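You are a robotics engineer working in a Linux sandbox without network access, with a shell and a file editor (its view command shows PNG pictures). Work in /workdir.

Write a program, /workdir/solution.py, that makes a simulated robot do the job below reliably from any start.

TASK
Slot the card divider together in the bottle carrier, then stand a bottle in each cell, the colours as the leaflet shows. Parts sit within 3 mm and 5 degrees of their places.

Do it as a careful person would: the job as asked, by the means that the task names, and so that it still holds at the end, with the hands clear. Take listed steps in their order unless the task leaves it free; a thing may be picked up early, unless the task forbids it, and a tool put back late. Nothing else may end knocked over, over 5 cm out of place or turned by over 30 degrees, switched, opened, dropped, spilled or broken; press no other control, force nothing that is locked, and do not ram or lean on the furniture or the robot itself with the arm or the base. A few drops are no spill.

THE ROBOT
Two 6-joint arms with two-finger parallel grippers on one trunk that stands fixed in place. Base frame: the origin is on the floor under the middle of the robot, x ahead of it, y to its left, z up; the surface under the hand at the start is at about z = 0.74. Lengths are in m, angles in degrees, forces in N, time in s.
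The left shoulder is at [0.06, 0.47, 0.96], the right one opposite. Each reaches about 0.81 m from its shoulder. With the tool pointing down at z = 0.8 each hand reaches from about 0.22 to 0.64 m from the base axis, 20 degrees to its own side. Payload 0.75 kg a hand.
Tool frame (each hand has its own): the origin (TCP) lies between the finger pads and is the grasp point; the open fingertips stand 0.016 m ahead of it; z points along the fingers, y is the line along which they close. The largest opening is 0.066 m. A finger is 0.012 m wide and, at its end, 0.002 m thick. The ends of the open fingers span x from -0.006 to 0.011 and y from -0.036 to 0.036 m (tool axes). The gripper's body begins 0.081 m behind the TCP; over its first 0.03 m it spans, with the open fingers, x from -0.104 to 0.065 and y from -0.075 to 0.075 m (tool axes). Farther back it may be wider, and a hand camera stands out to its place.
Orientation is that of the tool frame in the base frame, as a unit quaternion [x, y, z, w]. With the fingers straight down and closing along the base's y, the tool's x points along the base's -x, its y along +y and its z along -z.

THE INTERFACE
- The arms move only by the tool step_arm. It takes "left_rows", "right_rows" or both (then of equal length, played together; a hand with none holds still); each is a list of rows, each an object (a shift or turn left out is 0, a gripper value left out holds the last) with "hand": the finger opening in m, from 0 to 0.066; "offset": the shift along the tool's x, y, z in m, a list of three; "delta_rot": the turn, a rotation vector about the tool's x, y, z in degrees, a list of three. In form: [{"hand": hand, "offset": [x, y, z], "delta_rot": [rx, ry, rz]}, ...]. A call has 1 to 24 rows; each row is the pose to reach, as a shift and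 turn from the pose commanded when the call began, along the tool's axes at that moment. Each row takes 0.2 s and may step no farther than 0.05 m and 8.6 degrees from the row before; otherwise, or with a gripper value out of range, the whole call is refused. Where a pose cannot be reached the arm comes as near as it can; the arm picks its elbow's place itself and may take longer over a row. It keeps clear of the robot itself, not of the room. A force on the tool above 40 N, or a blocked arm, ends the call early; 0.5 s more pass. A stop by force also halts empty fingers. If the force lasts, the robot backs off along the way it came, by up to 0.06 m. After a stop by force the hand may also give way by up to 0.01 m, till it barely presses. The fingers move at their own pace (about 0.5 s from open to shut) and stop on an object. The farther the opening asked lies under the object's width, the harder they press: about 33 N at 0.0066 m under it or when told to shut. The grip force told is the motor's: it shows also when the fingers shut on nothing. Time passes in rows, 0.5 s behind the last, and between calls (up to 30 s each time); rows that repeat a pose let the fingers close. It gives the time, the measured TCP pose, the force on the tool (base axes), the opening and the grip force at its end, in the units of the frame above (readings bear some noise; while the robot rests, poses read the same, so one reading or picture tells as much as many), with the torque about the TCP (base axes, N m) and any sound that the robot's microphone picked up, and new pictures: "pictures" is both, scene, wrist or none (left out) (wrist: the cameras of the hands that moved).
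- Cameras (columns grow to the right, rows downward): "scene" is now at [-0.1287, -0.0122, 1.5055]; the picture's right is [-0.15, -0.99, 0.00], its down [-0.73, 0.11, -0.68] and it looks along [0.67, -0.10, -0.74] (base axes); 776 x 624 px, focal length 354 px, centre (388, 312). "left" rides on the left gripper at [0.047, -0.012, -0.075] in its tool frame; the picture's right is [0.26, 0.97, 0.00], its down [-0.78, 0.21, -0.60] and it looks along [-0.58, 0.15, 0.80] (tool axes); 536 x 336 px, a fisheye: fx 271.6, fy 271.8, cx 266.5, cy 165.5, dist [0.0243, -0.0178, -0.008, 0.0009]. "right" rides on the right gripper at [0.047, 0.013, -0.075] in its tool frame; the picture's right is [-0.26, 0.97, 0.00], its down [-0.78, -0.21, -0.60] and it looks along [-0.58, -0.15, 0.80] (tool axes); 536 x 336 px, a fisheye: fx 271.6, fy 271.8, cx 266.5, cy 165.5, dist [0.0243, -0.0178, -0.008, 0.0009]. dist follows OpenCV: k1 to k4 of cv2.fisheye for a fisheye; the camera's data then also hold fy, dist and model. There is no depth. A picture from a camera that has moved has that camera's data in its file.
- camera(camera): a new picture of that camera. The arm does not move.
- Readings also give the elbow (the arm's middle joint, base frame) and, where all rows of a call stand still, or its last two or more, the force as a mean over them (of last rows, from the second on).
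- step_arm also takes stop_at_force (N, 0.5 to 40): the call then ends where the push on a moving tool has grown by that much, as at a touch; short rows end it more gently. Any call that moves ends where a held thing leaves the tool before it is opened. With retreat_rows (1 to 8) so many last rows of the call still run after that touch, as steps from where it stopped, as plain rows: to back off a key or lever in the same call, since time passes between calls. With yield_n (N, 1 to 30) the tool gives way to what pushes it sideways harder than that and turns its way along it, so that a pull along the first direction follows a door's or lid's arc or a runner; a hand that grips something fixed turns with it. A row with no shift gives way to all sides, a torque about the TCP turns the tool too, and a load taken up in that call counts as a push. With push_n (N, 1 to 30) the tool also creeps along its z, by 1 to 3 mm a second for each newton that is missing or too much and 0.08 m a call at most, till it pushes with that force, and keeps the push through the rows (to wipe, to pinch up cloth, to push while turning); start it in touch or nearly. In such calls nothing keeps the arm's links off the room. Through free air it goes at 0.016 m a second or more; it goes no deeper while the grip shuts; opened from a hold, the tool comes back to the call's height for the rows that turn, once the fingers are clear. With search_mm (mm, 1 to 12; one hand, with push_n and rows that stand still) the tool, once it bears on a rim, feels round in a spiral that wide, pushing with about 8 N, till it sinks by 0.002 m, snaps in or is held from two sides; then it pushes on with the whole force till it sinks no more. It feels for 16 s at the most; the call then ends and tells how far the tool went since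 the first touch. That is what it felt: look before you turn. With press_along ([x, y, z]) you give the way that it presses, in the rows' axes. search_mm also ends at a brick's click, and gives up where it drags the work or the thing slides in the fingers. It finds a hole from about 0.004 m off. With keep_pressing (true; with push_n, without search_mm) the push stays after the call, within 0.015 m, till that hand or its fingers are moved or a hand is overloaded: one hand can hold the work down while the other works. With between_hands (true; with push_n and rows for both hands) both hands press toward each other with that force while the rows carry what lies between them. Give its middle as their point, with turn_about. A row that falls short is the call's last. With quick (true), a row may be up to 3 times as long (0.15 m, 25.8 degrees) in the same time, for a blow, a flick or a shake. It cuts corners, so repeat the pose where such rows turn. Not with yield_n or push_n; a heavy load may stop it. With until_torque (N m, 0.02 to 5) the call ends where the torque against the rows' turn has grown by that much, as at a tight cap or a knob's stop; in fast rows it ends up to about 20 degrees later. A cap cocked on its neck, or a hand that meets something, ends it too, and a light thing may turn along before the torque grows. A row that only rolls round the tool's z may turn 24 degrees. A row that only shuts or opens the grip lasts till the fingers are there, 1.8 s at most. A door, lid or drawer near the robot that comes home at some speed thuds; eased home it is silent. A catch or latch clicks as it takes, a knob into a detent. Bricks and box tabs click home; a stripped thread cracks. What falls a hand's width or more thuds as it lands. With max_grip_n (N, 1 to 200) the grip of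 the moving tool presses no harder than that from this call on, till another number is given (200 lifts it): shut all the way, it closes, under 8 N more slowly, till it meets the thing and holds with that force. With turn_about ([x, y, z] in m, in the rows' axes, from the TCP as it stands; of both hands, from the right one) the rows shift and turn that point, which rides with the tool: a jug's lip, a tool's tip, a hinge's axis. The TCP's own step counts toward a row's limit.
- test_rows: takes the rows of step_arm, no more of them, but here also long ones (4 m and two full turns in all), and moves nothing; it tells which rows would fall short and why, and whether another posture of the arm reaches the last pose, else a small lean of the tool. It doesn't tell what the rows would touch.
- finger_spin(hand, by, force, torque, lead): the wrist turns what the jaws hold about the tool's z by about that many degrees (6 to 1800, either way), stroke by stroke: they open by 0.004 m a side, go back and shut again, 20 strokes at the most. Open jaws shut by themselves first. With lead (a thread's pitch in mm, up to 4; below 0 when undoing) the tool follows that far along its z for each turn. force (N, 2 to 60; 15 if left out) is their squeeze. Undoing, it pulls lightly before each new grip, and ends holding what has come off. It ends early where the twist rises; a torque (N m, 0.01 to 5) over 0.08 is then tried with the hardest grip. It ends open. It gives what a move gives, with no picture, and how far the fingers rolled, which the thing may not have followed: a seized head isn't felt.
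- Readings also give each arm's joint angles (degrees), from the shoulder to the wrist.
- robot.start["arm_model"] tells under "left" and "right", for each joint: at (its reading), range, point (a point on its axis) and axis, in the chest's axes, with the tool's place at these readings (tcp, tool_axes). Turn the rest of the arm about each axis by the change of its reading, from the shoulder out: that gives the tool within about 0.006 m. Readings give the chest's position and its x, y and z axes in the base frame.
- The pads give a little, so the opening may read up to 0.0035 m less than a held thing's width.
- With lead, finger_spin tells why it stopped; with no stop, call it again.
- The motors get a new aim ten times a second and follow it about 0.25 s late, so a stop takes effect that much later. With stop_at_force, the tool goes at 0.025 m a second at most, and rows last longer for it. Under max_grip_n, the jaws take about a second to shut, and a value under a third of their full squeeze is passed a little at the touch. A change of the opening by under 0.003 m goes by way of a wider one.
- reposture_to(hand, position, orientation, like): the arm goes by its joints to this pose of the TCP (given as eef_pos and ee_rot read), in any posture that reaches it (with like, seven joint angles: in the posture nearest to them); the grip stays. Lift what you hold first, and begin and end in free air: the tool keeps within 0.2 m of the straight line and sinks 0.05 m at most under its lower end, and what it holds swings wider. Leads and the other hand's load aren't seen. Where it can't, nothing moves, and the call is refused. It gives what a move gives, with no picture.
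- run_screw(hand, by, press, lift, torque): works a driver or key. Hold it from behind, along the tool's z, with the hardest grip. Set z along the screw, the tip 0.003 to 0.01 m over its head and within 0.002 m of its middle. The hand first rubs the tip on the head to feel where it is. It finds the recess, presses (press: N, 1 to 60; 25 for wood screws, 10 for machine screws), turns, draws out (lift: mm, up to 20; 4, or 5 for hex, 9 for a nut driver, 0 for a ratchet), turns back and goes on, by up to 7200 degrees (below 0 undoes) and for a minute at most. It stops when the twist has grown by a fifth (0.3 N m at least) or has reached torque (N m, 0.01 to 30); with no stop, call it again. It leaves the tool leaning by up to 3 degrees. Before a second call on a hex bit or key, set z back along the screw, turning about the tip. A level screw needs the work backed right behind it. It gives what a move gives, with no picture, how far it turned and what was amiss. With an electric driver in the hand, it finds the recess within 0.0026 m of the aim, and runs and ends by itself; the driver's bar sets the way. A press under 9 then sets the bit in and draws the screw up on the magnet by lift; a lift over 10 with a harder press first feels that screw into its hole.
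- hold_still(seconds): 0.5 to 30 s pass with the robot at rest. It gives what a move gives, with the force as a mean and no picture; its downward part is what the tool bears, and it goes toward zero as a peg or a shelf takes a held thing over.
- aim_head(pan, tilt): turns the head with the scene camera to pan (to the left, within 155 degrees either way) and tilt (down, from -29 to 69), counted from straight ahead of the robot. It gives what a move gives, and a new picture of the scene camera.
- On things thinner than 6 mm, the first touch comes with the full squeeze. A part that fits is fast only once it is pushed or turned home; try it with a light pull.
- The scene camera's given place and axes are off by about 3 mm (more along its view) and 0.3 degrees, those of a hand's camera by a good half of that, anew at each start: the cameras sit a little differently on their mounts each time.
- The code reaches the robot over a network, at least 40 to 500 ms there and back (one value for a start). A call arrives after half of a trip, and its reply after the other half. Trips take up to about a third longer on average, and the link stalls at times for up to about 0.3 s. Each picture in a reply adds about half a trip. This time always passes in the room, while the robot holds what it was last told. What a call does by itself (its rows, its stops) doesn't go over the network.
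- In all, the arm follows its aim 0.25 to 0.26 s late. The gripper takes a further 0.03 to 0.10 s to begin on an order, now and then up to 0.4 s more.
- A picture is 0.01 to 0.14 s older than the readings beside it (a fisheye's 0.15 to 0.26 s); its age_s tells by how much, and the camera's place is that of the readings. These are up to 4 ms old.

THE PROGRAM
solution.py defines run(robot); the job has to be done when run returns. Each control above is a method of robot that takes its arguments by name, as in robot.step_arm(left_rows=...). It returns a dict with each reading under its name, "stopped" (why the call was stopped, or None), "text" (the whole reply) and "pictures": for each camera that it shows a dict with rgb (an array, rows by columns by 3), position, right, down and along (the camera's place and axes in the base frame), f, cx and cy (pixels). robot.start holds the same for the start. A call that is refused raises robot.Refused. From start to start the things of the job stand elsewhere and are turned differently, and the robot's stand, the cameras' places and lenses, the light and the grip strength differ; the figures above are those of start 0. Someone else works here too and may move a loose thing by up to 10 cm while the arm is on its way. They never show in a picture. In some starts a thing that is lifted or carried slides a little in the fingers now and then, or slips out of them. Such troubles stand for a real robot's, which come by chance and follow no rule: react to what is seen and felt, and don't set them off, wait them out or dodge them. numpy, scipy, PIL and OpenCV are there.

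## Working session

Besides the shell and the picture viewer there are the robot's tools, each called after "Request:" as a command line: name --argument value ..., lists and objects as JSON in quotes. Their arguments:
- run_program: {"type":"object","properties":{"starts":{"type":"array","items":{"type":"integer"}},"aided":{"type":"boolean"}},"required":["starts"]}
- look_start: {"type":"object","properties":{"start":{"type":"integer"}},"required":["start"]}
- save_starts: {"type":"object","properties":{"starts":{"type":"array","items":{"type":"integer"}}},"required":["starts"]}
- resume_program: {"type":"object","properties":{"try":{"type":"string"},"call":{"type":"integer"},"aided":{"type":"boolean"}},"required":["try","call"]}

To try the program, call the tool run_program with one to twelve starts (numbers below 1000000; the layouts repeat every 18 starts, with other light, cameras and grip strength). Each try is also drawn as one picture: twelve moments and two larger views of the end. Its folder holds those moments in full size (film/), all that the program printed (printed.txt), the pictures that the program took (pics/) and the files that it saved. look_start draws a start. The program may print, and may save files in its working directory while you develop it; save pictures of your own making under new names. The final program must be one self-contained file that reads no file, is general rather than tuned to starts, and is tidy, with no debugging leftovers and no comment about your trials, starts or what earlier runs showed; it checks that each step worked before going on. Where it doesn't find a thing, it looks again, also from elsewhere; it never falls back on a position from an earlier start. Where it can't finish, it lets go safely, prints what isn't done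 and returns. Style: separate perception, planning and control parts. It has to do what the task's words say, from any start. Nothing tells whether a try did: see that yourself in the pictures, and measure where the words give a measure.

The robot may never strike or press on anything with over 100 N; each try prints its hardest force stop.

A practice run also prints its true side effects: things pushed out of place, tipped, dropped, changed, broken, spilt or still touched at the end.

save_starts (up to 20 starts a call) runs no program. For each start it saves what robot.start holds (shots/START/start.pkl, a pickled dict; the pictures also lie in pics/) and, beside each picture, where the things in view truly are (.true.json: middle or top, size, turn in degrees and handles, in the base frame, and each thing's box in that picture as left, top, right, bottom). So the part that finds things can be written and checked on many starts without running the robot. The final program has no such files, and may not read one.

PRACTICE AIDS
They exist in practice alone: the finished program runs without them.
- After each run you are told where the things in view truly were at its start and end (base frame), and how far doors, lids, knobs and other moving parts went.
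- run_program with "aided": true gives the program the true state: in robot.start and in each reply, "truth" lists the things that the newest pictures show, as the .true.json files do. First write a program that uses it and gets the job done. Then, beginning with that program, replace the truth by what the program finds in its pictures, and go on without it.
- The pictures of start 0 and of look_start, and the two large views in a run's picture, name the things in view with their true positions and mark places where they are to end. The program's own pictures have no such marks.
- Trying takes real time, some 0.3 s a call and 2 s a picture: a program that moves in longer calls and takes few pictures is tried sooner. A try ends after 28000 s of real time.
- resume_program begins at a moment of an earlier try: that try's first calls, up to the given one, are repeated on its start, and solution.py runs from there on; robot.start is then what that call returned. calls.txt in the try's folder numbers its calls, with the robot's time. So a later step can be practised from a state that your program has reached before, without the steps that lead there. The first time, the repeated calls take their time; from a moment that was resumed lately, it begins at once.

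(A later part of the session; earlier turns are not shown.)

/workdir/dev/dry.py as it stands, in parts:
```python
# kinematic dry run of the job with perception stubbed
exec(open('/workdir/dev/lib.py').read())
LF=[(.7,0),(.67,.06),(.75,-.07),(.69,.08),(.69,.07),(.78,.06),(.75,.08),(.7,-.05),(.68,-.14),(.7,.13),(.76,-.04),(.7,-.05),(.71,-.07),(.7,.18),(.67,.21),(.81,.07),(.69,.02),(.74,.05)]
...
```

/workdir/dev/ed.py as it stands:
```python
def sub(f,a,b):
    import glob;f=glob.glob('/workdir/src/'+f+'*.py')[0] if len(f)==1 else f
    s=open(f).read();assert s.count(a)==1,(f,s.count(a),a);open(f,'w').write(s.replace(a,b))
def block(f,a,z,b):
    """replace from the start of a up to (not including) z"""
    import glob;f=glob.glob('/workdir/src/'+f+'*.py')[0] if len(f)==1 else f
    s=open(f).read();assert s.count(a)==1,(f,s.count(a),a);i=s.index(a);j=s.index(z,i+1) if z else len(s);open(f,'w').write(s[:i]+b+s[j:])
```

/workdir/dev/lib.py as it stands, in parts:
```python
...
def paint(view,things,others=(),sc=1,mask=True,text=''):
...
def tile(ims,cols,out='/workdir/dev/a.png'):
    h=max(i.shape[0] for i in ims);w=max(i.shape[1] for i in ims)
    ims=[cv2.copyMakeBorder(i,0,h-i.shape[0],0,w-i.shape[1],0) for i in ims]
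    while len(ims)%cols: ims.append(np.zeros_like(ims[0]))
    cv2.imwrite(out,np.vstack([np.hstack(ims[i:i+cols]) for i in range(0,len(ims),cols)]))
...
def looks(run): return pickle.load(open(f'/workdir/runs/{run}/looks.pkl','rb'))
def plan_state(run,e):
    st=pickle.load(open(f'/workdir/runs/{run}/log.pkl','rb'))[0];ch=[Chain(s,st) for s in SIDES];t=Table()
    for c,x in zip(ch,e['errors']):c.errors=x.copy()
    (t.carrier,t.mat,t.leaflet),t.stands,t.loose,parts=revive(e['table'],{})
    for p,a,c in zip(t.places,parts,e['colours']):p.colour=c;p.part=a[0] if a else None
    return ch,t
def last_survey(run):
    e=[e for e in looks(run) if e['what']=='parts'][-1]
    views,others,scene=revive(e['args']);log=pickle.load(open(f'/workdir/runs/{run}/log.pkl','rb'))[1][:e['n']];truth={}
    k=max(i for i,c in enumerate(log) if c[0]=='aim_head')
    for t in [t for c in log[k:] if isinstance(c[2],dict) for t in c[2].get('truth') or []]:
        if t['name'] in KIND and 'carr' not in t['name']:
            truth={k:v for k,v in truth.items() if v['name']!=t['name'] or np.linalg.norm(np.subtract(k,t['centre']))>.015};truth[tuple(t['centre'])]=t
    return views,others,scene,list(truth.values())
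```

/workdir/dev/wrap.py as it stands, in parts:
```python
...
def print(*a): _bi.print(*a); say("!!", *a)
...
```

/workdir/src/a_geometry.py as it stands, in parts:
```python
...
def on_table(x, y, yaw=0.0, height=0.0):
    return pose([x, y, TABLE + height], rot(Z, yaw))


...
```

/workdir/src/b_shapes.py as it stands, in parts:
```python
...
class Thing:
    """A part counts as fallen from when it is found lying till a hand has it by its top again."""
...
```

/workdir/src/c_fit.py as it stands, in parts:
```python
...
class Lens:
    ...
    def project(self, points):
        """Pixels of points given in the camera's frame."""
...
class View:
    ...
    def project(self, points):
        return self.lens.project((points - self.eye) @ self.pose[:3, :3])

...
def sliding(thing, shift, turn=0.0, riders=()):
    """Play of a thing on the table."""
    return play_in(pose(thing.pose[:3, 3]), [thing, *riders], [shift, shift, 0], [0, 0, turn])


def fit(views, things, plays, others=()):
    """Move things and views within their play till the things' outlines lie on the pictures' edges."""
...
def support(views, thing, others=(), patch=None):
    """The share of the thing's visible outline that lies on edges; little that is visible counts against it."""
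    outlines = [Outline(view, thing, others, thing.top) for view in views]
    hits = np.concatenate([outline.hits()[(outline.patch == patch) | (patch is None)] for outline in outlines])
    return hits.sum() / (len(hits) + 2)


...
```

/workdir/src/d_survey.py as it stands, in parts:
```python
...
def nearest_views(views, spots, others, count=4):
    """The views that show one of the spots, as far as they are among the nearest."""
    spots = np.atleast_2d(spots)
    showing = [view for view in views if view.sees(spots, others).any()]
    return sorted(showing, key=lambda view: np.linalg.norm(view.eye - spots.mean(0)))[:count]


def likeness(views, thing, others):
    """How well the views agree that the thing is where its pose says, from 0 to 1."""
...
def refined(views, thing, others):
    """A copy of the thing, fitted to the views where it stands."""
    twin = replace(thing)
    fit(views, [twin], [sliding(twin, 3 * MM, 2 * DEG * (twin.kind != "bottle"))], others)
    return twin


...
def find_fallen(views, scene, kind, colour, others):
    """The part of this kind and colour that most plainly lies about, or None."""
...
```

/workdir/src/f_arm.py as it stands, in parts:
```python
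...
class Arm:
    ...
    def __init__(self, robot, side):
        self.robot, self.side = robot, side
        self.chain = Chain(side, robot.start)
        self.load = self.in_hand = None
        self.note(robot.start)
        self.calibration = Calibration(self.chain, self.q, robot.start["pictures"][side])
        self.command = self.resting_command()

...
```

Request:
run_program --starts '[45,46,47,48,49,50,52,54,55,57]' --aided true

```text
start 45: the program ran to its end; ended at 1339 s after 596 calls; force stops 0; side effects: none; picture: runs/015_start45/film.png
truly, at the start (base frame, m): long divider strip middle [0.59, 0.38, 0.781], turned -90.0 degrees; short divider strip middle [0.45, 0.3, 0.781], turned 0.0 degrees; short divider strip middle [0.45, 0.37, 0.781], turned 0.0 degrees; short divider strip middle [0.45, 0.44, 0.781], turned 0.0 degrees; miniature bottle middle [0.243, -0.149, 0.809], turned 91.0 degrees; miniature bottle middle [0.332, 0.09, 0.809], turned -131.0 degrees; miniature bottle middle [0.711, -0.323, 0.809], turned -35.0 degrees; miniature bottle middle [0.59, -0.088, 0.809], turned -14.0 degrees; miniature bottle middle [0.543, -0.153, 0.809], turned 178.0 degrees; miniature bottle middle [0.498, -0.399, 0.809], turned -157.0 degrees; miniature bottle middle [0.234, -0.062, 0.809], turned 81.0 degrees; miniature bottle middle [0.682, -0.142, 0.809], turned -118.0 degrees; bottle carrier middle [0.465, 0.1, 0.769], turned -90.0 degrees
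truly, at the end (base frame, m): long divider strip middle [0.578, 0.303, 0.792], turned -91.0 degrees; short divider strip middle [0.45, 0.3, 0.781], turned 0.0 degrees; short divider strip middle [0.45, 0.37, 0.781], turned 0.0 degrees; short divider strip middle [0.45, 0.44, 0.781], turned 0.0 degrees; miniature bottle middle [0.243, -0.149, 0.809], turned 91.0 degrees; miniature bottle middle [0.332, 0.09, 0.809], turned -131.0 degrees; miniature bottle middle [0.489, 0.076, 0.815], turned 15.0 degrees; miniature bottle middle [0.59, -0.088, 0.809], turned -14.0 degrees; miniature bottle middle [0.49, 0.125, 0.815], turned -122.0 degrees; miniature bottle middle [0.498, -0.399, 0.809], turned -157.0 degrees; miniature bottle middle [0.234, -0.062, 0.809], turned 81.0 degrees; miniature bottle middle [0.682, -0.142, 0.809], turned -118.0 degrees; bottle carrier middle [0.465, 0.1, 0.769], turned -90.0 degrees; leaflet middle [0.787, 0.125, 0.873], turned -94.0 degrees
Trouble: the left arm stopped: dev drop.
Trouble: no part found for the long grooves.
Trouble: no part found for the long grooves.
Trouble: no part found for the long grooves.
Trouble: no part found for the long grooves.
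PHASE 2
Trouble: the right arm stopped: dev drop.
Trouble: the left arm stopped: dev drop.
PHASE OK

start 46: the program ran to its end; ended at 809 s after 375 calls; force stops 0; side effects: none; picture: runs/015_start46/film.png
truly, at the start (base frame, m): long divider strip middle [0.64, 0.23, 0.781], turned -90.0 degrees; short divider strip middle [0.5, 0.15, 0.781], turned 0.0 degrees; short divider strip middle [0.5, 0.22, 0.781], turned 0.0 degrees; short divider strip middle [0.5, 0.29, 0.781], turned 0.0 degrees; miniature bottle middle [0.55, -0.342, 0.809], turned -122.0 degrees; miniature bottle middle [0.638, -0.557, 0.809], turned 147.0 degrees; miniature bottle middle [0.397, -0.512, 0.809], turned -106.0 degrees; miniature bottle middle [0.642, -0.232, 0.809], turned 166.0 degrees; miniature bottle middle [0.686, -0.109, 0.809], turned 98.0 degrees; miniature bottle middle [0.508, -0.427, 0.809], turned 166.0 degrees; miniature bottle middle [0.382, -0.351, 0.809], turned -114.0 degrees; miniature bottle middle [0.426, -0.208, 0.809], turned 79.0 degrees; bottle carrier middle [0.515, -0.05, 0.769], turned -90.0 degrees
truly, at the end (base frame, m): long divider strip middle [0.516, -0.05, 0.787], turned -90.0 degrees; short divider strip middle [0.568, 0.097, 0.743], turned -1.0 degrees; short divider strip middle [0.515, -0.05, 0.787], turned 0.0 degrees; short divider strip middle [0.5, 0.29, 0.781], turned 0.0 degrees; miniature bottle middle [0.55, -0.342, 0.809], turned -122.0 degrees; miniature bottle middle [0.638, -0.557, 0.809], turned 147.0 degrees; miniature bottle middle [0.54, -0.076, 0.815], turned -96.0 degrees; miniature bottle middle [0.642, -0.232, 0.809], turned 166.0 degrees; miniature bottle middle [0.541, -0.025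, 0.815], turned 123.0 degrees; miniature bottle middle [0.508, -0.427, 0.809], turned 166.0 degrees; miniature bottle middle [0.382, -0.351, 0.809], turned -114.0 degrees; miniature bottle middle [0.426, -0.208, 0.809], turned 79.0 degrees; bottle carrier middle [0.516, -0.05, 0.769], turned -90.0 degrees; leaflet middle [0.846, -0.046, 0.873], turned -90.0 degrees
Trouble: the left arm stopped: dev drop.
PHASE OK
PHASE 2
Trouble: the right arm stopped: dev drop.
Trouble: the right arm stopped: dev drop.
PHASE OK

start 47: the program ran to its end; ended at 1538 s after 649 calls; force stops 0; side effects: none; picture: runs/015_start47/film.png
truly, at the start (base frame, m): long divider strip middle [0.59, 0.23, 0.781], turned -90.0 degrees; short divider strip middle [0.45, 0.15, 0.781], turned 0.0 degrees; short divider strip middle [0.45, 0.22, 0.781], turned 0.0 degrees; short divider strip middle [0.45, 0.29, 0.781], turned 0.0 degrees; miniature bottle middle [0.625, -0.108, 0.809], turned 23.0 degrees; miniature bottle middle [0.538, -0.373, 0.809], turned 23.0 degrees; miniature bottle middle [0.292, -0.325, 0.809], turned 51.0 degrees; miniature bottle middle [0.402, -0.296, 0.809], turned -82.0 degrees; miniature bottle middle [0.628, -0.335, 0.809], turned -32.0 degrees; miniature bottle middle [0.476, -0.507, 0.809], turned 175.0 degrees; miniature bottle middle [0.294, -0.13, 0.809], turned -30.0 degrees; miniature bottle middle [0.28, -0.023, 0.809], turned -99.0 degrees; bottle carrier middle [0.465, -0.05, 0.769], turned -90.0 degrees
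truly, at the end (base frame, m): long divider strip middle [0.548, 0.129, 0.743], turned -80.0 degrees; short divider strip middle [0.45, 0.15, 0.781], turned 0.0 degrees; short divider strip middle [0.443, 0.22, 0.781], turned 0.0 degrees; short divider strip middle [0.45, 0.29, 0.781], turned 0.0 degrees; miniature bottle middle [0.625, -0.108, 0.809], turned 23.0 degrees; miniature bottle middle [0.538, -0.373, 0.809], turned 23.0 degrees; miniature bottle middle [0.485, -0.07, 0.799], turned -20.0 degrees; miniature bottle middle [0.402, -0.296, 0.809], turned -82.0 degrees; miniature bottle middle [0.488, -0.022, 0.815], turned 109.0 degrees; miniature bottle middle [0.476, -0.507, 0.809], turned 175.0 degrees; miniature bottle middle [0.294, -0.13, 0.809], turned -30.0 degrees; miniature bottle middle [0.28, -0.023, 0.809], turned -99.0 degrees; leaflet middle [0.791, -0.106, 0.873], turned -86.0 degrees; bottle carrier middle [0.466, -0.05, 0.769], turned -89.0 degrees
Trouble: the left arm stopped: dev drop.
Trouble: no way to fill the long grooves.
Trouble: no way to fill the long grooves.
Trouble: not seen where expected: amber bottle.
Trouble: no way to fill the long grooves.
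PHASE 2
Trouble: the right arm stopped: dev drop.
Trouble: the right arm stopped: dev drop.
Trouble: no part found for the front cell 2.
Trouble: no part found for the front cell 2.
Trouble: no part found for the front cell 2.
Trouble: no part found for the front cell 2.

start 48: the program ran to its end; ended at 780 s after 352 calls; force stops 0; side effects: mini brown is still touched; picture: runs/015_start48/film.png
truly, at the start (base frame, m): long divider strip middle [0.59, 0.18, 0.781], turned -90.0 degrees; short divider strip middle [0.45, 0.1, 0.781], turned 0.0 degrees; short divider strip middle [0.45, 0.17, 0.781], turned 0.0 degrees; short divider strip middle [0.45, 0.24, 0.781], turned 0.0 degrees; miniature bottle middle [0.318, -0.138, 0.809], turned 109.0 degrees; miniature bottle middle [0.469, -0.487, 0.809], turned 38.0 degrees; miniature bottle middle [0.332, -0.494, 0.809], turned -61.0 degrees; miniature bottle middle [0.421, -0.262, 0.809], turned 146.0 degrees; miniature bottle middle [0.453, -0.374, 0.809], turned -11.0 degrees; miniature bottle middle [0.596, -0.232, 0.809], turned -65.0 degrees; miniature bottle middle [0.601, -0.402, 0.809], turned -141.0 degrees; miniature bottle middle [0.607, -0.038, 0.809], turned -108.0 degrees; bottle carrier middle [0.465, -0.1, 0.769], turned -90.0 degrees
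truly, at the end (base frame, m): long divider strip middle [0.466, -0.101, 0.787], turned -90.0 degrees; short divider strip middle [0.465, -0.101, 0.787], turned 0.0 degrees; short divider strip middle [0.45, 0.17, 0.781], turned 0.0 degrees; short divider strip middle [0.45, 0.24, 0.781], turned 0.0 degrees; miniature bottle middle [0.597, -0.191, 0.762], turned -57.0 degrees; miniature bottle middle [0.469, -0.487, 0.809], turned 38.0 degrees; miniature bottle middle [0.332, -0.494, 0.809], turned -61.0 degrees; miniature bottle middle [0.421, -0.262, 0.809], turned 146.0 degrees; miniature bottle middle [0.453, -0.374, 0.809], turned -11.0 degrees; miniature bottle middle [0.365, -0.005, 1.005], turned 61.0 degrees; miniature bottle middle [0.601, -0.406, 0.809], turned -135.0 degrees; miniature bottle middle [0.607, -0.038, 0.809], turned -108.0 degrees; bottle carrier middle [0.466, -0.102, 0.769], turned -90.0 degrees
Trouble: the right arm stopped: dev drop.
Trouble: the left arm stopped: dev drop.
PHASE OK
PHASE 2
Trouble: the right arm stopped: dev drop.
Trouble: the right arm has no free way.
Trouble: the right arm has no free way.
Trouble: the right arm has no free way.
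Trouble: the right arm has no free way.

start 49: the program ran to its end; ended at 998 s after 441 calls; force stops 0; side effects: none; picture: runs/015_start49/film.png
truly, at the start (base frame, m): long divider strip middle [0.64, 0.38, 0.781], turned -90.0 degrees; short divider strip middle [0.5, 0.3, 0.781], turned 0.0 degrees; short divider strip middle [0.5, 0.37, 0.781], turned 0.0 degrees; short divider strip middle [0.5, 0.44, 0.781], turned 0.0 degrees; miniature bottle middle [0.415, 0.101, 0.809], turned 143.0 degrees; miniature bottle middle [0.753, -0.214, 0.809], turned 56.0 degrees; miniature bottle middle [0.467, -0.29, 0.809], turned 3.0 degrees; miniature bottle middle [0.613, -0.043, 0.809], turned 114.0 degrees; miniature bottle middle [0.534, -0.143, 0.809], turned 64.0 degrees; miniature bottle middle [0.464, -0.377, 0.809], turned 108.0 degrees; miniature bottle middle [0.7, -0.385, 0.809], turned 142.0 degrees; miniature bottle middle [0.292, -0.185, 0.809], turned 18.0 degrees; bottle carrier middle [0.515, 0.1, 0.769], turned -90.0 degrees
truly, at the end (base frame, m): long divider strip middle [0.589, 0.348, 0.751], turned -92.0 degrees; short divider strip middle [0.5, 0.3, 0.781], turned 0.0 degrees; short divider strip middle [0.499, 0.37, 0.781], turned 0.0 degrees; short divider strip middle [0.497, 0.44, 0.781], turned 0.0 degrees; miniature bottle middle [0.415, 0.101, 0.809], turned 143.0 degrees; miniature bottle middle [0.753, -0.214, 0.809], turned 56.0 degrees; miniature bottle middle [0.54, 0.074, 0.815], turned 86.0 degrees; miniature bottle middle [0.613, -0.043, 0.809], turned 114.0 degrees; miniature bottle middle [0.541, 0.125, 0.815], turned -16.0 degrees; miniature bottle middle [0.464, -0.377, 0.809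], turned 108.0 degrees; miniature bottle middle [0.7, -0.385, 0.809], turned 142.0 degrees; miniature bottle middle [0.292, -0.185, 0.809], turned 18.0 degrees; bottle carrier middle [0.515, 0.1, 0.769], turned -90.0 degrees; leaflet middle [0.8, 0.198, 0.873], turned -84.0 degrees
Trouble: the left arm stopped: dev drop.
Trouble: no way to fill the long grooves.
Trouble: no way to fill the long grooves.
Trouble: no way to fill the long grooves.
Trouble: no way to fill the long grooves.
PHASE 2
Trouble: the right arm stopped: dev drop.
Trouble: the right arm stopped: dev drop.
PHASE OK

start 50: the program ran to its end; ended at 1061 s after 473 calls; force stops 0; side effects: none; picture: runs/015_start50/film.png
truly, at the start (base frame, m): long divider strip middle [0.59, 0.38, 0.781], turned -90.0 degrees; short divider strip middle [0.45, 0.3, 0.781], turned 0.0 degrees; short divider strip middle [0.45, 0.37, 0.781], turned 0.0 degrees; short divider strip middle [0.45, 0.44, 0.781], turned 0.0 degrees; miniature bottle middle [0.337, -0.144, 0.809], turned -52.0 degrees; miniature bottle middle [0.451, -0.34, 0.809], turned 89.0 degrees; miniature bottle middle [0.306, 0.089, 0.809], turned 36.0 degrees; miniature bottle middle [0.519, -0.109, 0.809], turned -94.0 degrees; miniature bottle middle [0.597, 0.024, 0.809], turned -89.0 degrees; miniature bottle middle [0.246, -0.223, 0.809], turned 91.0 degrees; miniature bottle middle [0.684, -0.221, 0.809], turned 92.0 degrees; miniature bottle middle [0.583, -0.219, 0.809], turned -16.0 degrees; bottle carrier middle [0.465, 0.1, 0.769], turned -90.0 degrees
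truly, at the end (base frame, m): long divider strip middle [0.464, 0.1, 0.787], turned -90.0 degrees; short divider strip middle [0.45, 0.3, 0.781], turned 0.0 degrees; short divider strip middle [0.45, 0.37, 0.781], turned 0.0 degrees; short divider strip middle [0.45, 0.44, 0.781], turned 0.0 degrees; miniature bottle middle [0.337, -0.144, 0.809], turned -52.0 degrees; miniature bottle middle [0.451, -0.34, 0.809], turned 89.0 degrees; miniature bottle middle [0.306, 0.089, 0.809], turned 36.0 degrees; miniature bottle middle [0.519, -0.109, 0.809], turned -94.0 degrees; miniature bottle middle [0.629, 0.077, 0.787], turned -101.0 degrees; miniature bottle middle [0.246, -0.223, 0.809], turned 91.0 degrees; miniature bottle middle [0.684, -0.221, 0.809], turned 92.0 degrees; miniature bottle middle [0.583, -0.219, 0.809], turned -16.0 degrees; bottle carrier middle [0.465, 0.1, 0.769], turned -90.0 degrees; leaflet middle [0.759, 0.202, 0.873], turned -92.0 degrees
Trouble: the left arm stopped: dev drop.
PHASE OK
PHASE 2
Trouble: the left arm stopped: dev drop.
Trouble: the left arm stopped: dev drop.
Trouble: no part found for the front cell 3.
Trouble: no part found for the front cell 3.
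Trouble: no part found for the front cell 3.

start 52: the program ran to its end; ended at 1174 s after 489 calls; force stops 0; side effects: mini brown is still touched; picture: runs/015_start52/film.png
truly, at the start (base frame, m): long divider strip middle [0.59, 0.28, 0.781], turned -90.0 degrees; short divider strip middle [0.45, 0.2, 0.781], turned 0.0 degrees; short divider strip middle [0.45, 0.27, 0.781], turned 0.0 degrees; short divider strip middle [0.45, 0.34, 0.781], turned 0.0 degrees; miniature bottle middle [0.577, 0.08, 0.809], turned 77.0 degrees; miniature bottle middle [0.545, -0.503, 0.809], turned -25.0 degrees; miniature bottle middle [0.452, -0.551, 0.809], turned -74.0 degrees; miniature bottle middle [0.642, -0.195, 0.809], turned 69.0 degrees; miniature bottle middle [0.56, -0.253, 0.809], turned -34.0 degrees; miniature bottle middle [0.383, -0.254, 0.809], turned 126.0 degrees; miniature bottle middle [0.237, -0.274, 0.809], turned -14.0 degrees; miniature bottle middle [0.624, -0.065, 0.809], turned 20.0 degrees; bottle carrier middle [0.465, 0.0, 0.769], turned -90.0 degrees
truly, at the end (base frame, m): long divider strip middle [0.462, 0.005, 0.778], turned -84.0 degrees; short divider strip middle [0.45, 0.2, 0.781], turned 0.0 degrees; short divider strip middle [0.45, 0.27, 0.781], turned 0.0 degrees; short divider strip middle [0.45, 0.34, 0.781], turned 0.0 degrees; miniature bottle middle [0.577, 0.08, 0.809], turned 77.0 degrees; miniature bottle middle [0.545, -0.503, 0.809], turned -25.0 degrees; miniature bottle middle [0.452, -0.551, 0.809], turned -74.0 degrees; miniature bottle middle [0.642, -0.195, 0.809], turned 66.0 degrees; miniature bottle middle [0.484, 0.031, 0.857], turned -50.0 degrees; miniature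 bottle middle [0.383, -0.254, 0.809], turned 126.0 degrees; miniature bottle middle [0.237, -0.274, 0.809], turned -14.0 degrees; miniature bottle middle [0.624, -0.065, 0.809], turned 20.0 degrees; bottle carrier middle [0.465, 0.001, 0.769], turned -90.0 degrees; leaflet middle [0.795, 0.005, 0.873], turned -93.0 degrees
Trouble: the left arm stopped: dev drop.
Trouble: the right hand missed the long strip.
Trouble: not seen where expected: green bottle.
Trouble: the left hand missed the long strip.
Trouble: the left hand missed the long strip.
PHASE 2
Trouble: the right arm stopped: dev drop.
Trouble: the amber bottle is blocked on its way into the back cell 2.
Trouble: not seen where expected: amber bottle.
Trouble: the amber bottle is blocked on its way into the back cell 2.
Trouble: the amber bottle is blocked on its way into the back cell 2.

start 54: the program ran to its end; ended at 1402 s after 626 calls; force stops 0; side effects: none; picture: runs/015_start54/film.png
truly, at the start (base frame, m): long divider strip middle [0.59, 0.28, 0.781], turned -90.0 degrees; short divider strip middle [0.45, 0.2, 0.781], turned 0.0 degrees; short divider strip middle [0.45, 0.27, 0.781], turned 0.0 degrees; short divider strip middle [0.45, 0.34, 0.781], turned 0.0 degrees; miniature bottle middle [0.623, -0.017, 0.809], turned 0.0 degrees; miniature bottle middle [0.443, -0.308, 0.809], turned -84.0 degrees; miniature bottle middle [0.475, -0.397, 0.809], turned -82.0 degrees; miniature bottle middle [0.536, -0.238, 0.809], turned -70.0 degrees; miniature bottle middle [0.635, -0.168, 0.809], turned 117.0 degrees; miniature bottle middle [0.262, -0.214, 0.809], turned 23.0 degrees; miniature bottle middle [0.356, -0.423, 0.809], turned -129.0 degrees;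 miniature bottle middle [0.292, -0.337, 0.809], turned 124.0 degrees; bottle carrier middle [0.465, 0.0, 0.769], turned -90.0 degrees
truly, at the end (base frame, m): long divider strip middle [0.466, 0.0, 0.787], turned -90.0 degrees; short divider strip middle [0.453, 0.05, 0.828], turned 1.0 degrees; short divider strip middle [0.45, 0.27, 0.781], turned 0.0 degrees; short divider strip middle [0.45, 0.34, 0.781], turned 0.0 degrees; miniature bottle middle [0.623, -0.017, 0.809], turned 0.0 degrees; miniature bottle middle [0.443, -0.308, 0.809], turned -84.0 degrees; miniature bottle middle [0.526, -0.325, 0.762], turned -32.0 degrees; miniature bottle middle [0.49, -0.024, 0.815], turned -147.0 degrees; miniature bottle middle [0.491, 0.025, 0.815], turned 25.0 degrees; miniature bottle middle [0.262, -0.214, 0.809], turned 23.0 degrees; miniature bottle middle [0.356, -0.423, 0.809], turned -129.0 degrees; miniature bottle middle [0.292, -0.337, 0.809], turned 124.0 degrees; bottle carrier middle [0.465, 0.0, 0.769], turned -90.0 degrees; leaflet middle [0.795, -0.004, 0.873], turned -89.0 degrees
Trouble: the left arm stopped: dev drop.
Trouble: no part found for the left slot.
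Trouble: no part found for the left slot.
Trouble: no part found for the left slot.
Trouble: no part found for the left slot.
PHASE 2
Trouble: the right arm stopped: dev drop.
Trouble: the right arm stopped: dev drop.
PHASE OK

start 55: the program ran to its end; ended at 1461 s after 582 calls; force stops 0; side effects: none; picture: runs/015_start55/film.png
truly, at the start (base frame, m): long divider strip middle [0.59, 0.28, 0.781], turned -90.0 degrees; short divider strip middle [0.45, 0.2, 0.781], turned 0.0 degrees; short divider strip middle [0.45, 0.27, 0.781], turned 0.0 degrees; short divider strip middle [0.45, 0.34, 0.781], turned 0.0 degrees; miniature bottle middle [0.588, -0.142, 0.809], turned -107.0 degrees; miniature bottle middle [0.33, -0.125, 0.809], turned -29.0 degrees; miniature bottle middle [0.419, -0.222, 0.809], turned 77.0 degrees; miniature bottle middle [0.596, -0.074, 0.809], turned -4.0 degrees; miniature bottle middle [0.384, -0.506, 0.809], turned -108.0 degrees; miniature bottle middle [0.4, -0.383, 0.809], turned 31.0 degrees; miniature bottle middle [0.54, -0.284, 0.809], turned 173.0 degrees; miniature bottle middle [0.498, -0.191, 0.809], turned 0.0 degrees; bottle carrier middle [0.465, 0.0, 0.769], turned -90.0 degrees
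truly, at the end (base frame, m): long divider strip middle [0.465, -0.003, 0.817], turned -90.0 degrees; short divider strip middle [0.45, 0.2, 0.781], turned 0.0 degrees; short divider strip middle [0.45, 0.27, 0.781], turned 0.0 degrees; short divider strip middle [0.45, 0.34, 0.781], turned 0.0 degrees; miniature bottle middle [0.588, -0.142, 0.809], turned -107.0 degrees; miniature bottle middle [0.33, -0.125, 0.809], turned -29.0 degrees; miniature bottle middle [0.491, -0.024, 0.815], turned 55.0 degrees; miniature bottle middle [0.596, -0.074, 0.809], turned -4.0 degrees; miniature bottle middle [0.489, 0.025, 0.815], turned -8.0 degrees; miniature bottle middle [0.569, -0.192, 0.762], turned 36.0 degrees; miniature bottle middle [0.54, -0.284, 0.809], turned 173.0 degrees; miniature bottle middle [0.498, -0.191, 0.809], turned 0.0 degrees; bottle carrier middle [0.465, 0.0, 0.769], turned -90.0 degrees; leaflet middle [0.77, 0.066, 0.873], turned -82.0 degrees
Trouble: the left arm stopped: dev drop.
Trouble: no part found for the long grooves.
Trouble: no part found for the long grooves.
Trouble: no part found for the long grooves.
Trouble: no part found for the long grooves.
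PHASE 2
Trouble: the right arm stopped: dev drop.
Trouble: the right arm stopped: dev drop.
PHASE OK

start 57: the program ran to its end; ended at 636 s after 360 calls; force stops 0; side effects: none; picture: runs/015_start57/film.png
truly, at the start (base frame, m): long divider strip middle [0.59, 0.28, 0.781], turned -90.0 degrees; short divider strip middle [0.45, 0.2, 0.781], turned 0.0 degrees; short divider strip middle [0.45, 0.27, 0.781], turned 0.0 degrees; short divider strip middle [0.45, 0.34, 0.781], turned 0.0 degrees; miniature bottle middle [0.281, 0.02, 0.809], turned 177.0 degrees; miniature bottle middle [0.455, -0.331, 0.809], turned -168.0 degrees; miniature bottle middle [0.49, -0.503, 0.809], turned 80.0 degrees; miniature bottle middle [0.56, -0.439, 0.809], turned -155.0 degrees; miniature bottle middle [0.283, -0.373, 0.809], turned 108.0 degrees; miniature bottle middle [0.546, -0.342, 0.809], turned 28.0 degrees; miniature bottle middle [0.582, -0.206, 0.809], turned -82.0 degrees; miniature bottle middle [0.359, -0.199, 0.809], turned -75.0 degrees; bottle carrier middle [0.465, 0.0, 0.769], turned -90.0 degrees
truly, at the end (base frame, m): long divider strip middle [0.465, -0.002, 0.787], turned -90.0 degrees; short divider strip middle [0.465, -0.001, 0.787], turned 0.0 degrees; short divider strip middle [0.45, 0.27, 0.781], turned 0.0 degrees; short divider strip middle [0.45, 0.34, 0.781], turned 0.0 degrees; miniature bottle middle [0.281, 0.02, 0.809], turned 177.0 degrees; miniature bottle middle [0.455, -0.331, 0.809], turned -168.0 degrees; miniature bottle middle [0.488, -0.026, 0.815], turned 98.0 degrees; miniature bottle middle [0.56, -0.439, 0.809], turned -155.0 degrees; miniature bottle middle [0.283, -0.373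, 0.809], turned 108.0 degrees; miniature bottle middle [0.49, 0.023, 0.815], turned 39.0 degrees; miniature bottle middle [0.582, -0.206, 0.809], turned -82.0 degrees; miniature bottle middle [0.359, -0.199, 0.809], turned -75.0 degrees; bottle carrier middle [0.465, -0.001, 0.769], turned -90.0 degrees; leaflet middle [0.778, 0.07, 0.873], turned -96.0 degrees
Trouble: the left arm stopped: dev drop.
PHASE OK
PHASE 2
Trouble: the right arm stopped: dev drop.
Trouble: the right arm stopped: dev drop.
PHASE OK
```

```bash
cd /workdir; export OMP_NUM_THREADS=1; (python3 dev/replay.py runs/015_start4* > /tmp/r1.txt 2>&1 &) ; (python3 dev/replay.py runs/015_start5* > /tmp/r2.txt 2>&1 &); for r in runs/015_*; do echo "== $r"; grep -E "PLAN.*None, \[.*\), \(|grip . 0.0 0.0(3|4| )|dev drop\.|PHASE|missed|no free|not seen" $r/trace.txt | sed -E 's/ e \[.*//; s/array//; s/Trouble: the (l|r)[a-z]* arm stopped: dev/\1/; s/ [0-9]+s\]/]/; s/ +/ /g; s/PLAN [0-9.]*s//; s/!! //' | tr -d "'" | tr '\n' ';'; echo; done
```

```text
== runs/015_start45
[74] l drop.;[392] PHASE 2;[458] r drop.;[498] l drop.;[596] PHASE OK;
== runs/015_start46
[128] l drop.;[191] PHASE OK;[191] PHASE 2;[238] r drop.;[278] r drop.;[375] PHASE OK;
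== runs/015_start47
[74] l drop.;[160]  (amber bottle, ([ 476.4, -512.7, 760.8]), None, [(right, 90, 2.7), (left, 35, 0.2)]);[164] Trouble: not seen where expected: amber bottle.;[215] PHASE 2;[256] r drop.;[285]  (amber bottle, ([ 625.3, -365.7, 762.3]), None, [(right, 102, 5.3), (left, 35, 0.2)]);[293] grip r 0.0 0.0425;[294]  (amber bottle, ([ 623.5, -364.4, 919.1]), None, [(right, 102, 0.6), (left, 35, 0.2)]);[340] r drop.;
== runs/015_start48
[100] r drop.;[143] l drop.;[184] grip l 0.0 0.0449;[224] PHASE OK;[224] PHASE 2;[295] r drop.;[325]  (amber bottle, ([ 509.6, -327. , 762.6]), None, [(right, 102, 3.3), (left, 35, 0.3)]);[334] grip r 0.0 0.0426;[335]  (amber bottle, ([ 509.3, -328.3, 923. ]), None, [(right, 102, 0.8), (left, 35, 0.3)]);[346] Trouble: the right arm has no free way.;[348] Trouble: the right arm has no free way.;[350] Trouble: the right arm has no free way.;[352] Trouble: the right arm has no free way.;
== runs/015_start49
[74] l drop.;[217] PHASE 2;[284] r drop.;[316]  (amber bottle, ([390. , -37.8, 763.5]), None, [(right, 90, 2.1), (left, 35, 0.3)]);[326] grip r 0.0 0.0426;[327]  (amber bottle, ([393.9, -39. , 923.1]), None, [(right, 90, 0.6), (left, 35, 0.3)]);[373] r drop.;[441] PHASE OK;
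== runs/015_start50
[75] l drop.;[115] grip l 0.0 0.0445;[146] PHASE OK;[146] PHASE 2;[190] l drop.;[232] l drop.;
== runs/015_start52
[72] l drop.;[140] Trouble: the right hand missed the long strip.;[171]  (green bottle, ([ 448.8, -544.9, 761.1]), None, [(right, 90, 3.0), (left, 35, 0.2)]);[175] Trouble: not seen where expected: green bottle.;[213] Trouble: the left hand missed the long strip.;[254] Trouble: the left hand missed the long strip.;[254] PHASE 2;[319] r drop.;[351]  (amber bottle, ([ 523.6, -214.2, 763.2]), None, [(right, 90, 2.5), (left, 35, 0.2)]);[360] grip r 0.0 0.0421;[361]  (amber bottle, ([ 524.4, -213.1, 921.4]), None, [(right, 90, 0.7), (left, 35, 0.2)]);[402] Trouble: not seen where expected: amber bottle.;[430]  (amber bottle, ([ 263.4, -144.6, 762. ]), None, [(right, 102, 3.7), (left, 35, 0.2)]);[441] grip r 0.0 0.042;[442]  (amber bottle, ([ 261.4, -143.5, 924.3]), None, [(right, 103, 0.8), (left, 35, 0.2)]);
== runs/015_start54
[114] l drop.;[424] PHASE 2;[465] r drop.;[494]  (amber bottle, ([ 586.3, -131.7, 762.4]), None, [(right, 78, 9.4), (left, 35, 0.3)]);[502] grip r 0.0 0.0423;[503]  (amber bottle, ([ 583.5, -133.7, 915.9]), None, [(right, 78, 0.6), (left, 35, 0.3)]);[548] r drop.;[579]  (green bottle, ([ 630.6, -218.4, 762.2]), None, [(right, 102, 6.4), (left, 35, 0.3)]);[588] grip r 0.0 0.0424;[589]  (green bottle, ([ 631.2, -217.9, 915.4]), None, [(right, 102, 0.6), (left, 35, 0.3)]);[626] PHASE OK;
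== runs/015_start55
[74] l drop.;[389] PHASE 2;[432] r drop.;[472] r drop.;[582] PHASE OK;
== runs/015_start57
[101] l drop.;[166] PHASE OK;[166] PHASE 2;[214] r drop.;[254] r drop.;[360] PHASE OK;
```

```bash
cd /workdir/dev; cat > sv.py <<'EOF'
"""sv.py scale cols run:call ...: the last scene picture before that call"""
from lib import *
ims=[]
for a in sys.argv[3:]:
    run,n=a.split(':');log=pickle.load(open(f'/workdir/runs/{run}/log.pkl','rb'))[1][:int(n)]
    k=sum('scene' in c[2]['pictures'] for c in log if isinstance(c[2],dict))
    f=sorted((f for f in glob.glob(f'/workdir/runs/{run}/pics/*scene.png') if '/000_' not in f),key=lambda f:int(f.split('/')[-1].split('_')[0]))[k-1]
    im=cv2.imread(f)[200:380,210:490];im=cv2.resize(im,None,fx=float(sys.argv[1]),fy=float(sys.argv[1]),interpolation=cv2.INTER_CUBIC);cv2.putText(im,a,(5,15),0,.5,(0,255,255));ims.append(im)
tile(ims,int(sys.argv[2]))
EOF
R=015_start; python3 sv.py 1.5 3 ${R}45:100 ${R}47:100 ${R}49:100 ${R}50:300 ${R}52:100 ${R}52:160 ${R}52:240 ${R}54:140 ${R}55:100; sed -n '/^\[335 /,/^\[346 /p' ../runs/015_start48/trace.txt | cut -c1-220; cat /tmp/r1.txt /tmp/r2.txt
```

```text
[335 746s]     mv r 10 [ 560.  -344.5  926.6] e [-0.3  0.1 -1.8 -0.2  0.2  0.2] F [1.4, 0.5, -3.3] q [  17.   26.   80.  -10.   63. -143.]
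[335 746s] PLAN 0.4s ('amber bottle', array([ 509.3, -328.3,  923. ]), None, [('right', 102, 0.8), ('left', 35, 0.3)])
[336 751s]     mv r 20 [ 358.1    0.3 1052.9] e [-0.4  0.1  0.1 -0.   0.1 -0.1] F [-1.3, -2.7, 0.3] q [  80.   42.   75. -103.   92.  -65.]
[337 753s]     mv r 5 [358.1   0.3 992.9] e [-0.4 -0.8 -0.5 -0.1  0.3 -0.2] F [0.1, -0.7, 0.1] q [  80.   48.   76. -102.   94.  -57.]
[338 757s]     mv l 17 [ 360.   -0. 1128.] e [-0.9 -0.6 -1.2  0.3  0.  -0.2] F [-3.2, 3.8, -3.0] q [ -52.   22.   53.  -17.   75. -152.]
[341 758s]   look True amber bottle [0.96, 0.49] err[-0.3  0.1  3.5] lean 0.1/0 moved [-0.6  0.5  0.6 -0.   0.   0. ] [ 0.6 -0.4 -0.8  0.   0.  -0. ] [ 3.7  0.2  2.4  0.3 -0.3  0.3]
[342 760s]     mv l 3 [ 363.9   -1.2 1099. ] e [ 1.2  0.1 -0.5 -0.2  0.   0.3] F [3.1, -4.6, 1.5] q [ -51.   22.   60.  -18.   69. -150.]
[343 762s]     mv l 5 [ 363.9   -1.2 1069. ] e [-0.1 -0.4 -0.3  0.2  0.  -0. ] F [4.4, -4.7, 1.6] q [ -51.   21.   66.  -18.   63. -148.]
[344 763s]     grip l 0.0 0.0184 e [-0.1 -0.5  0.1 -0.2 -0.1 -0.1] F [1.6, -1.2, 0.8]
[345 764s]     grip r 0.054 0.0534 e [ 0.  -0.6 -0.3 -0.1 -0.1 -0.2] F [0.2, 1.6, -0.3]
[346 766s]     mv r 6 [301.    8.5 978.4] e [-0.2 -0.8  0.2 -0.2 -0.1 -0.1] F [-0.3, -4.1, 1.6] q [ 86.  50.  75. -98.  99. -58.]
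```

View /workdir/dev/a.png

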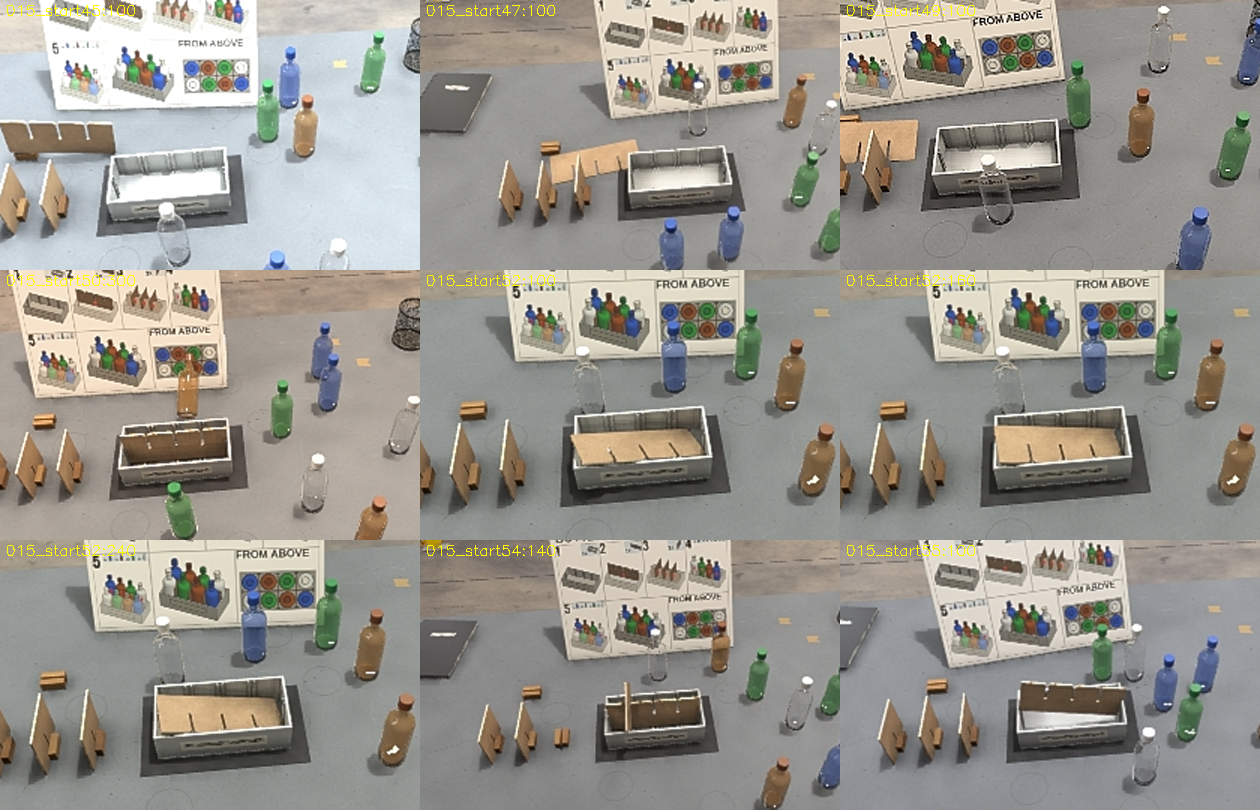

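```bash
cd /workdir/dev; sleep 420; cat /tmp/r1.txt /tmp/r2.txt; python3 - <<'EOF'
from ed import *
sub('/workdir/dev/lib.py','''def last_survey(run):
    e=[e for e in looks(run) if e['what']=='parts'][-1]''','''def last_survey(run):
    run,n=(run+':99999').split(':')[:2];e=[e for e in looks(run) if e['what']=='parts' and e['n']<=int(n)][-1]''')
EOF
```

```text
(no output)
```

```bash
cd /workdir/dev; sleep 200; cat /tmp/r1.txt /tmp/r2.txt; ls ../runs/015*/looks.pkl; OMP_NUM_THREADS=1 python3 - <<'EOF'
from lib import *
ims=[]
for run,col,c in (('015_start47:160','amber',(.476,-.512)),('015_start52:171','green',(.449,-.545)),('014_start36','clear',(.76,-.55)),('014_start39','clear',(.756,-.556))):
    views,others,scene,truth=last_survey(run)
    b=Thing('bottle',on_table(*c),col);near=nearest_views(views,b.top,others)
    if near:fit(near,[b],[sliding(b,.008)],others)
    print(run,len(views),len(near),b.top,[round(float(likeness([v],b,others)),2) for v in near],likeness([scene],refined([scene],b,others),others))
    ts=[b]
    if col!='clear':
        p=find_fallen(views,scene,'bottle',col,others);near=nearest_views(views,p.middle,others);ts=[p,b]
        print('  fallen',p.middle,[(round(float(support([v],p,others,0)),2),round(float(support([v],p,others,1)),2)) for v in near+[scene]])
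    for v in near[:2]+[scene]:ims.append(cv2.getRectSubPix(paint(v,ts[:1],others,2,False),(260,220),tuple(map(float,2*v.project(b.middle)))))
tile(ims,5)
EOF
```

```text
../runs/015_start45/looks.pkl
../runs/015_start46/looks.pkl
../runs/015_start47/looks.pkl
../runs/015_start50/looks.pkl
../runs/015_start52/looks.pkl
../runs/015_start54/looks.pkl
015_start47:160 7 0 [ 0.48 -0.51  0.88] [] 0.7745098
  fallen [ 0.53 -0.56  0.76] [(0.0, 0.12), (0.75, 0.6)]
015_start52:171 7 1 [ 0.46 -0.55  0.88] [0.64] 0.86904764Traceback (most recent call last):
  File "<stdin>", line 10, in <module>
AttributeError: 'NoneType' object has no attribute 'middle'
```

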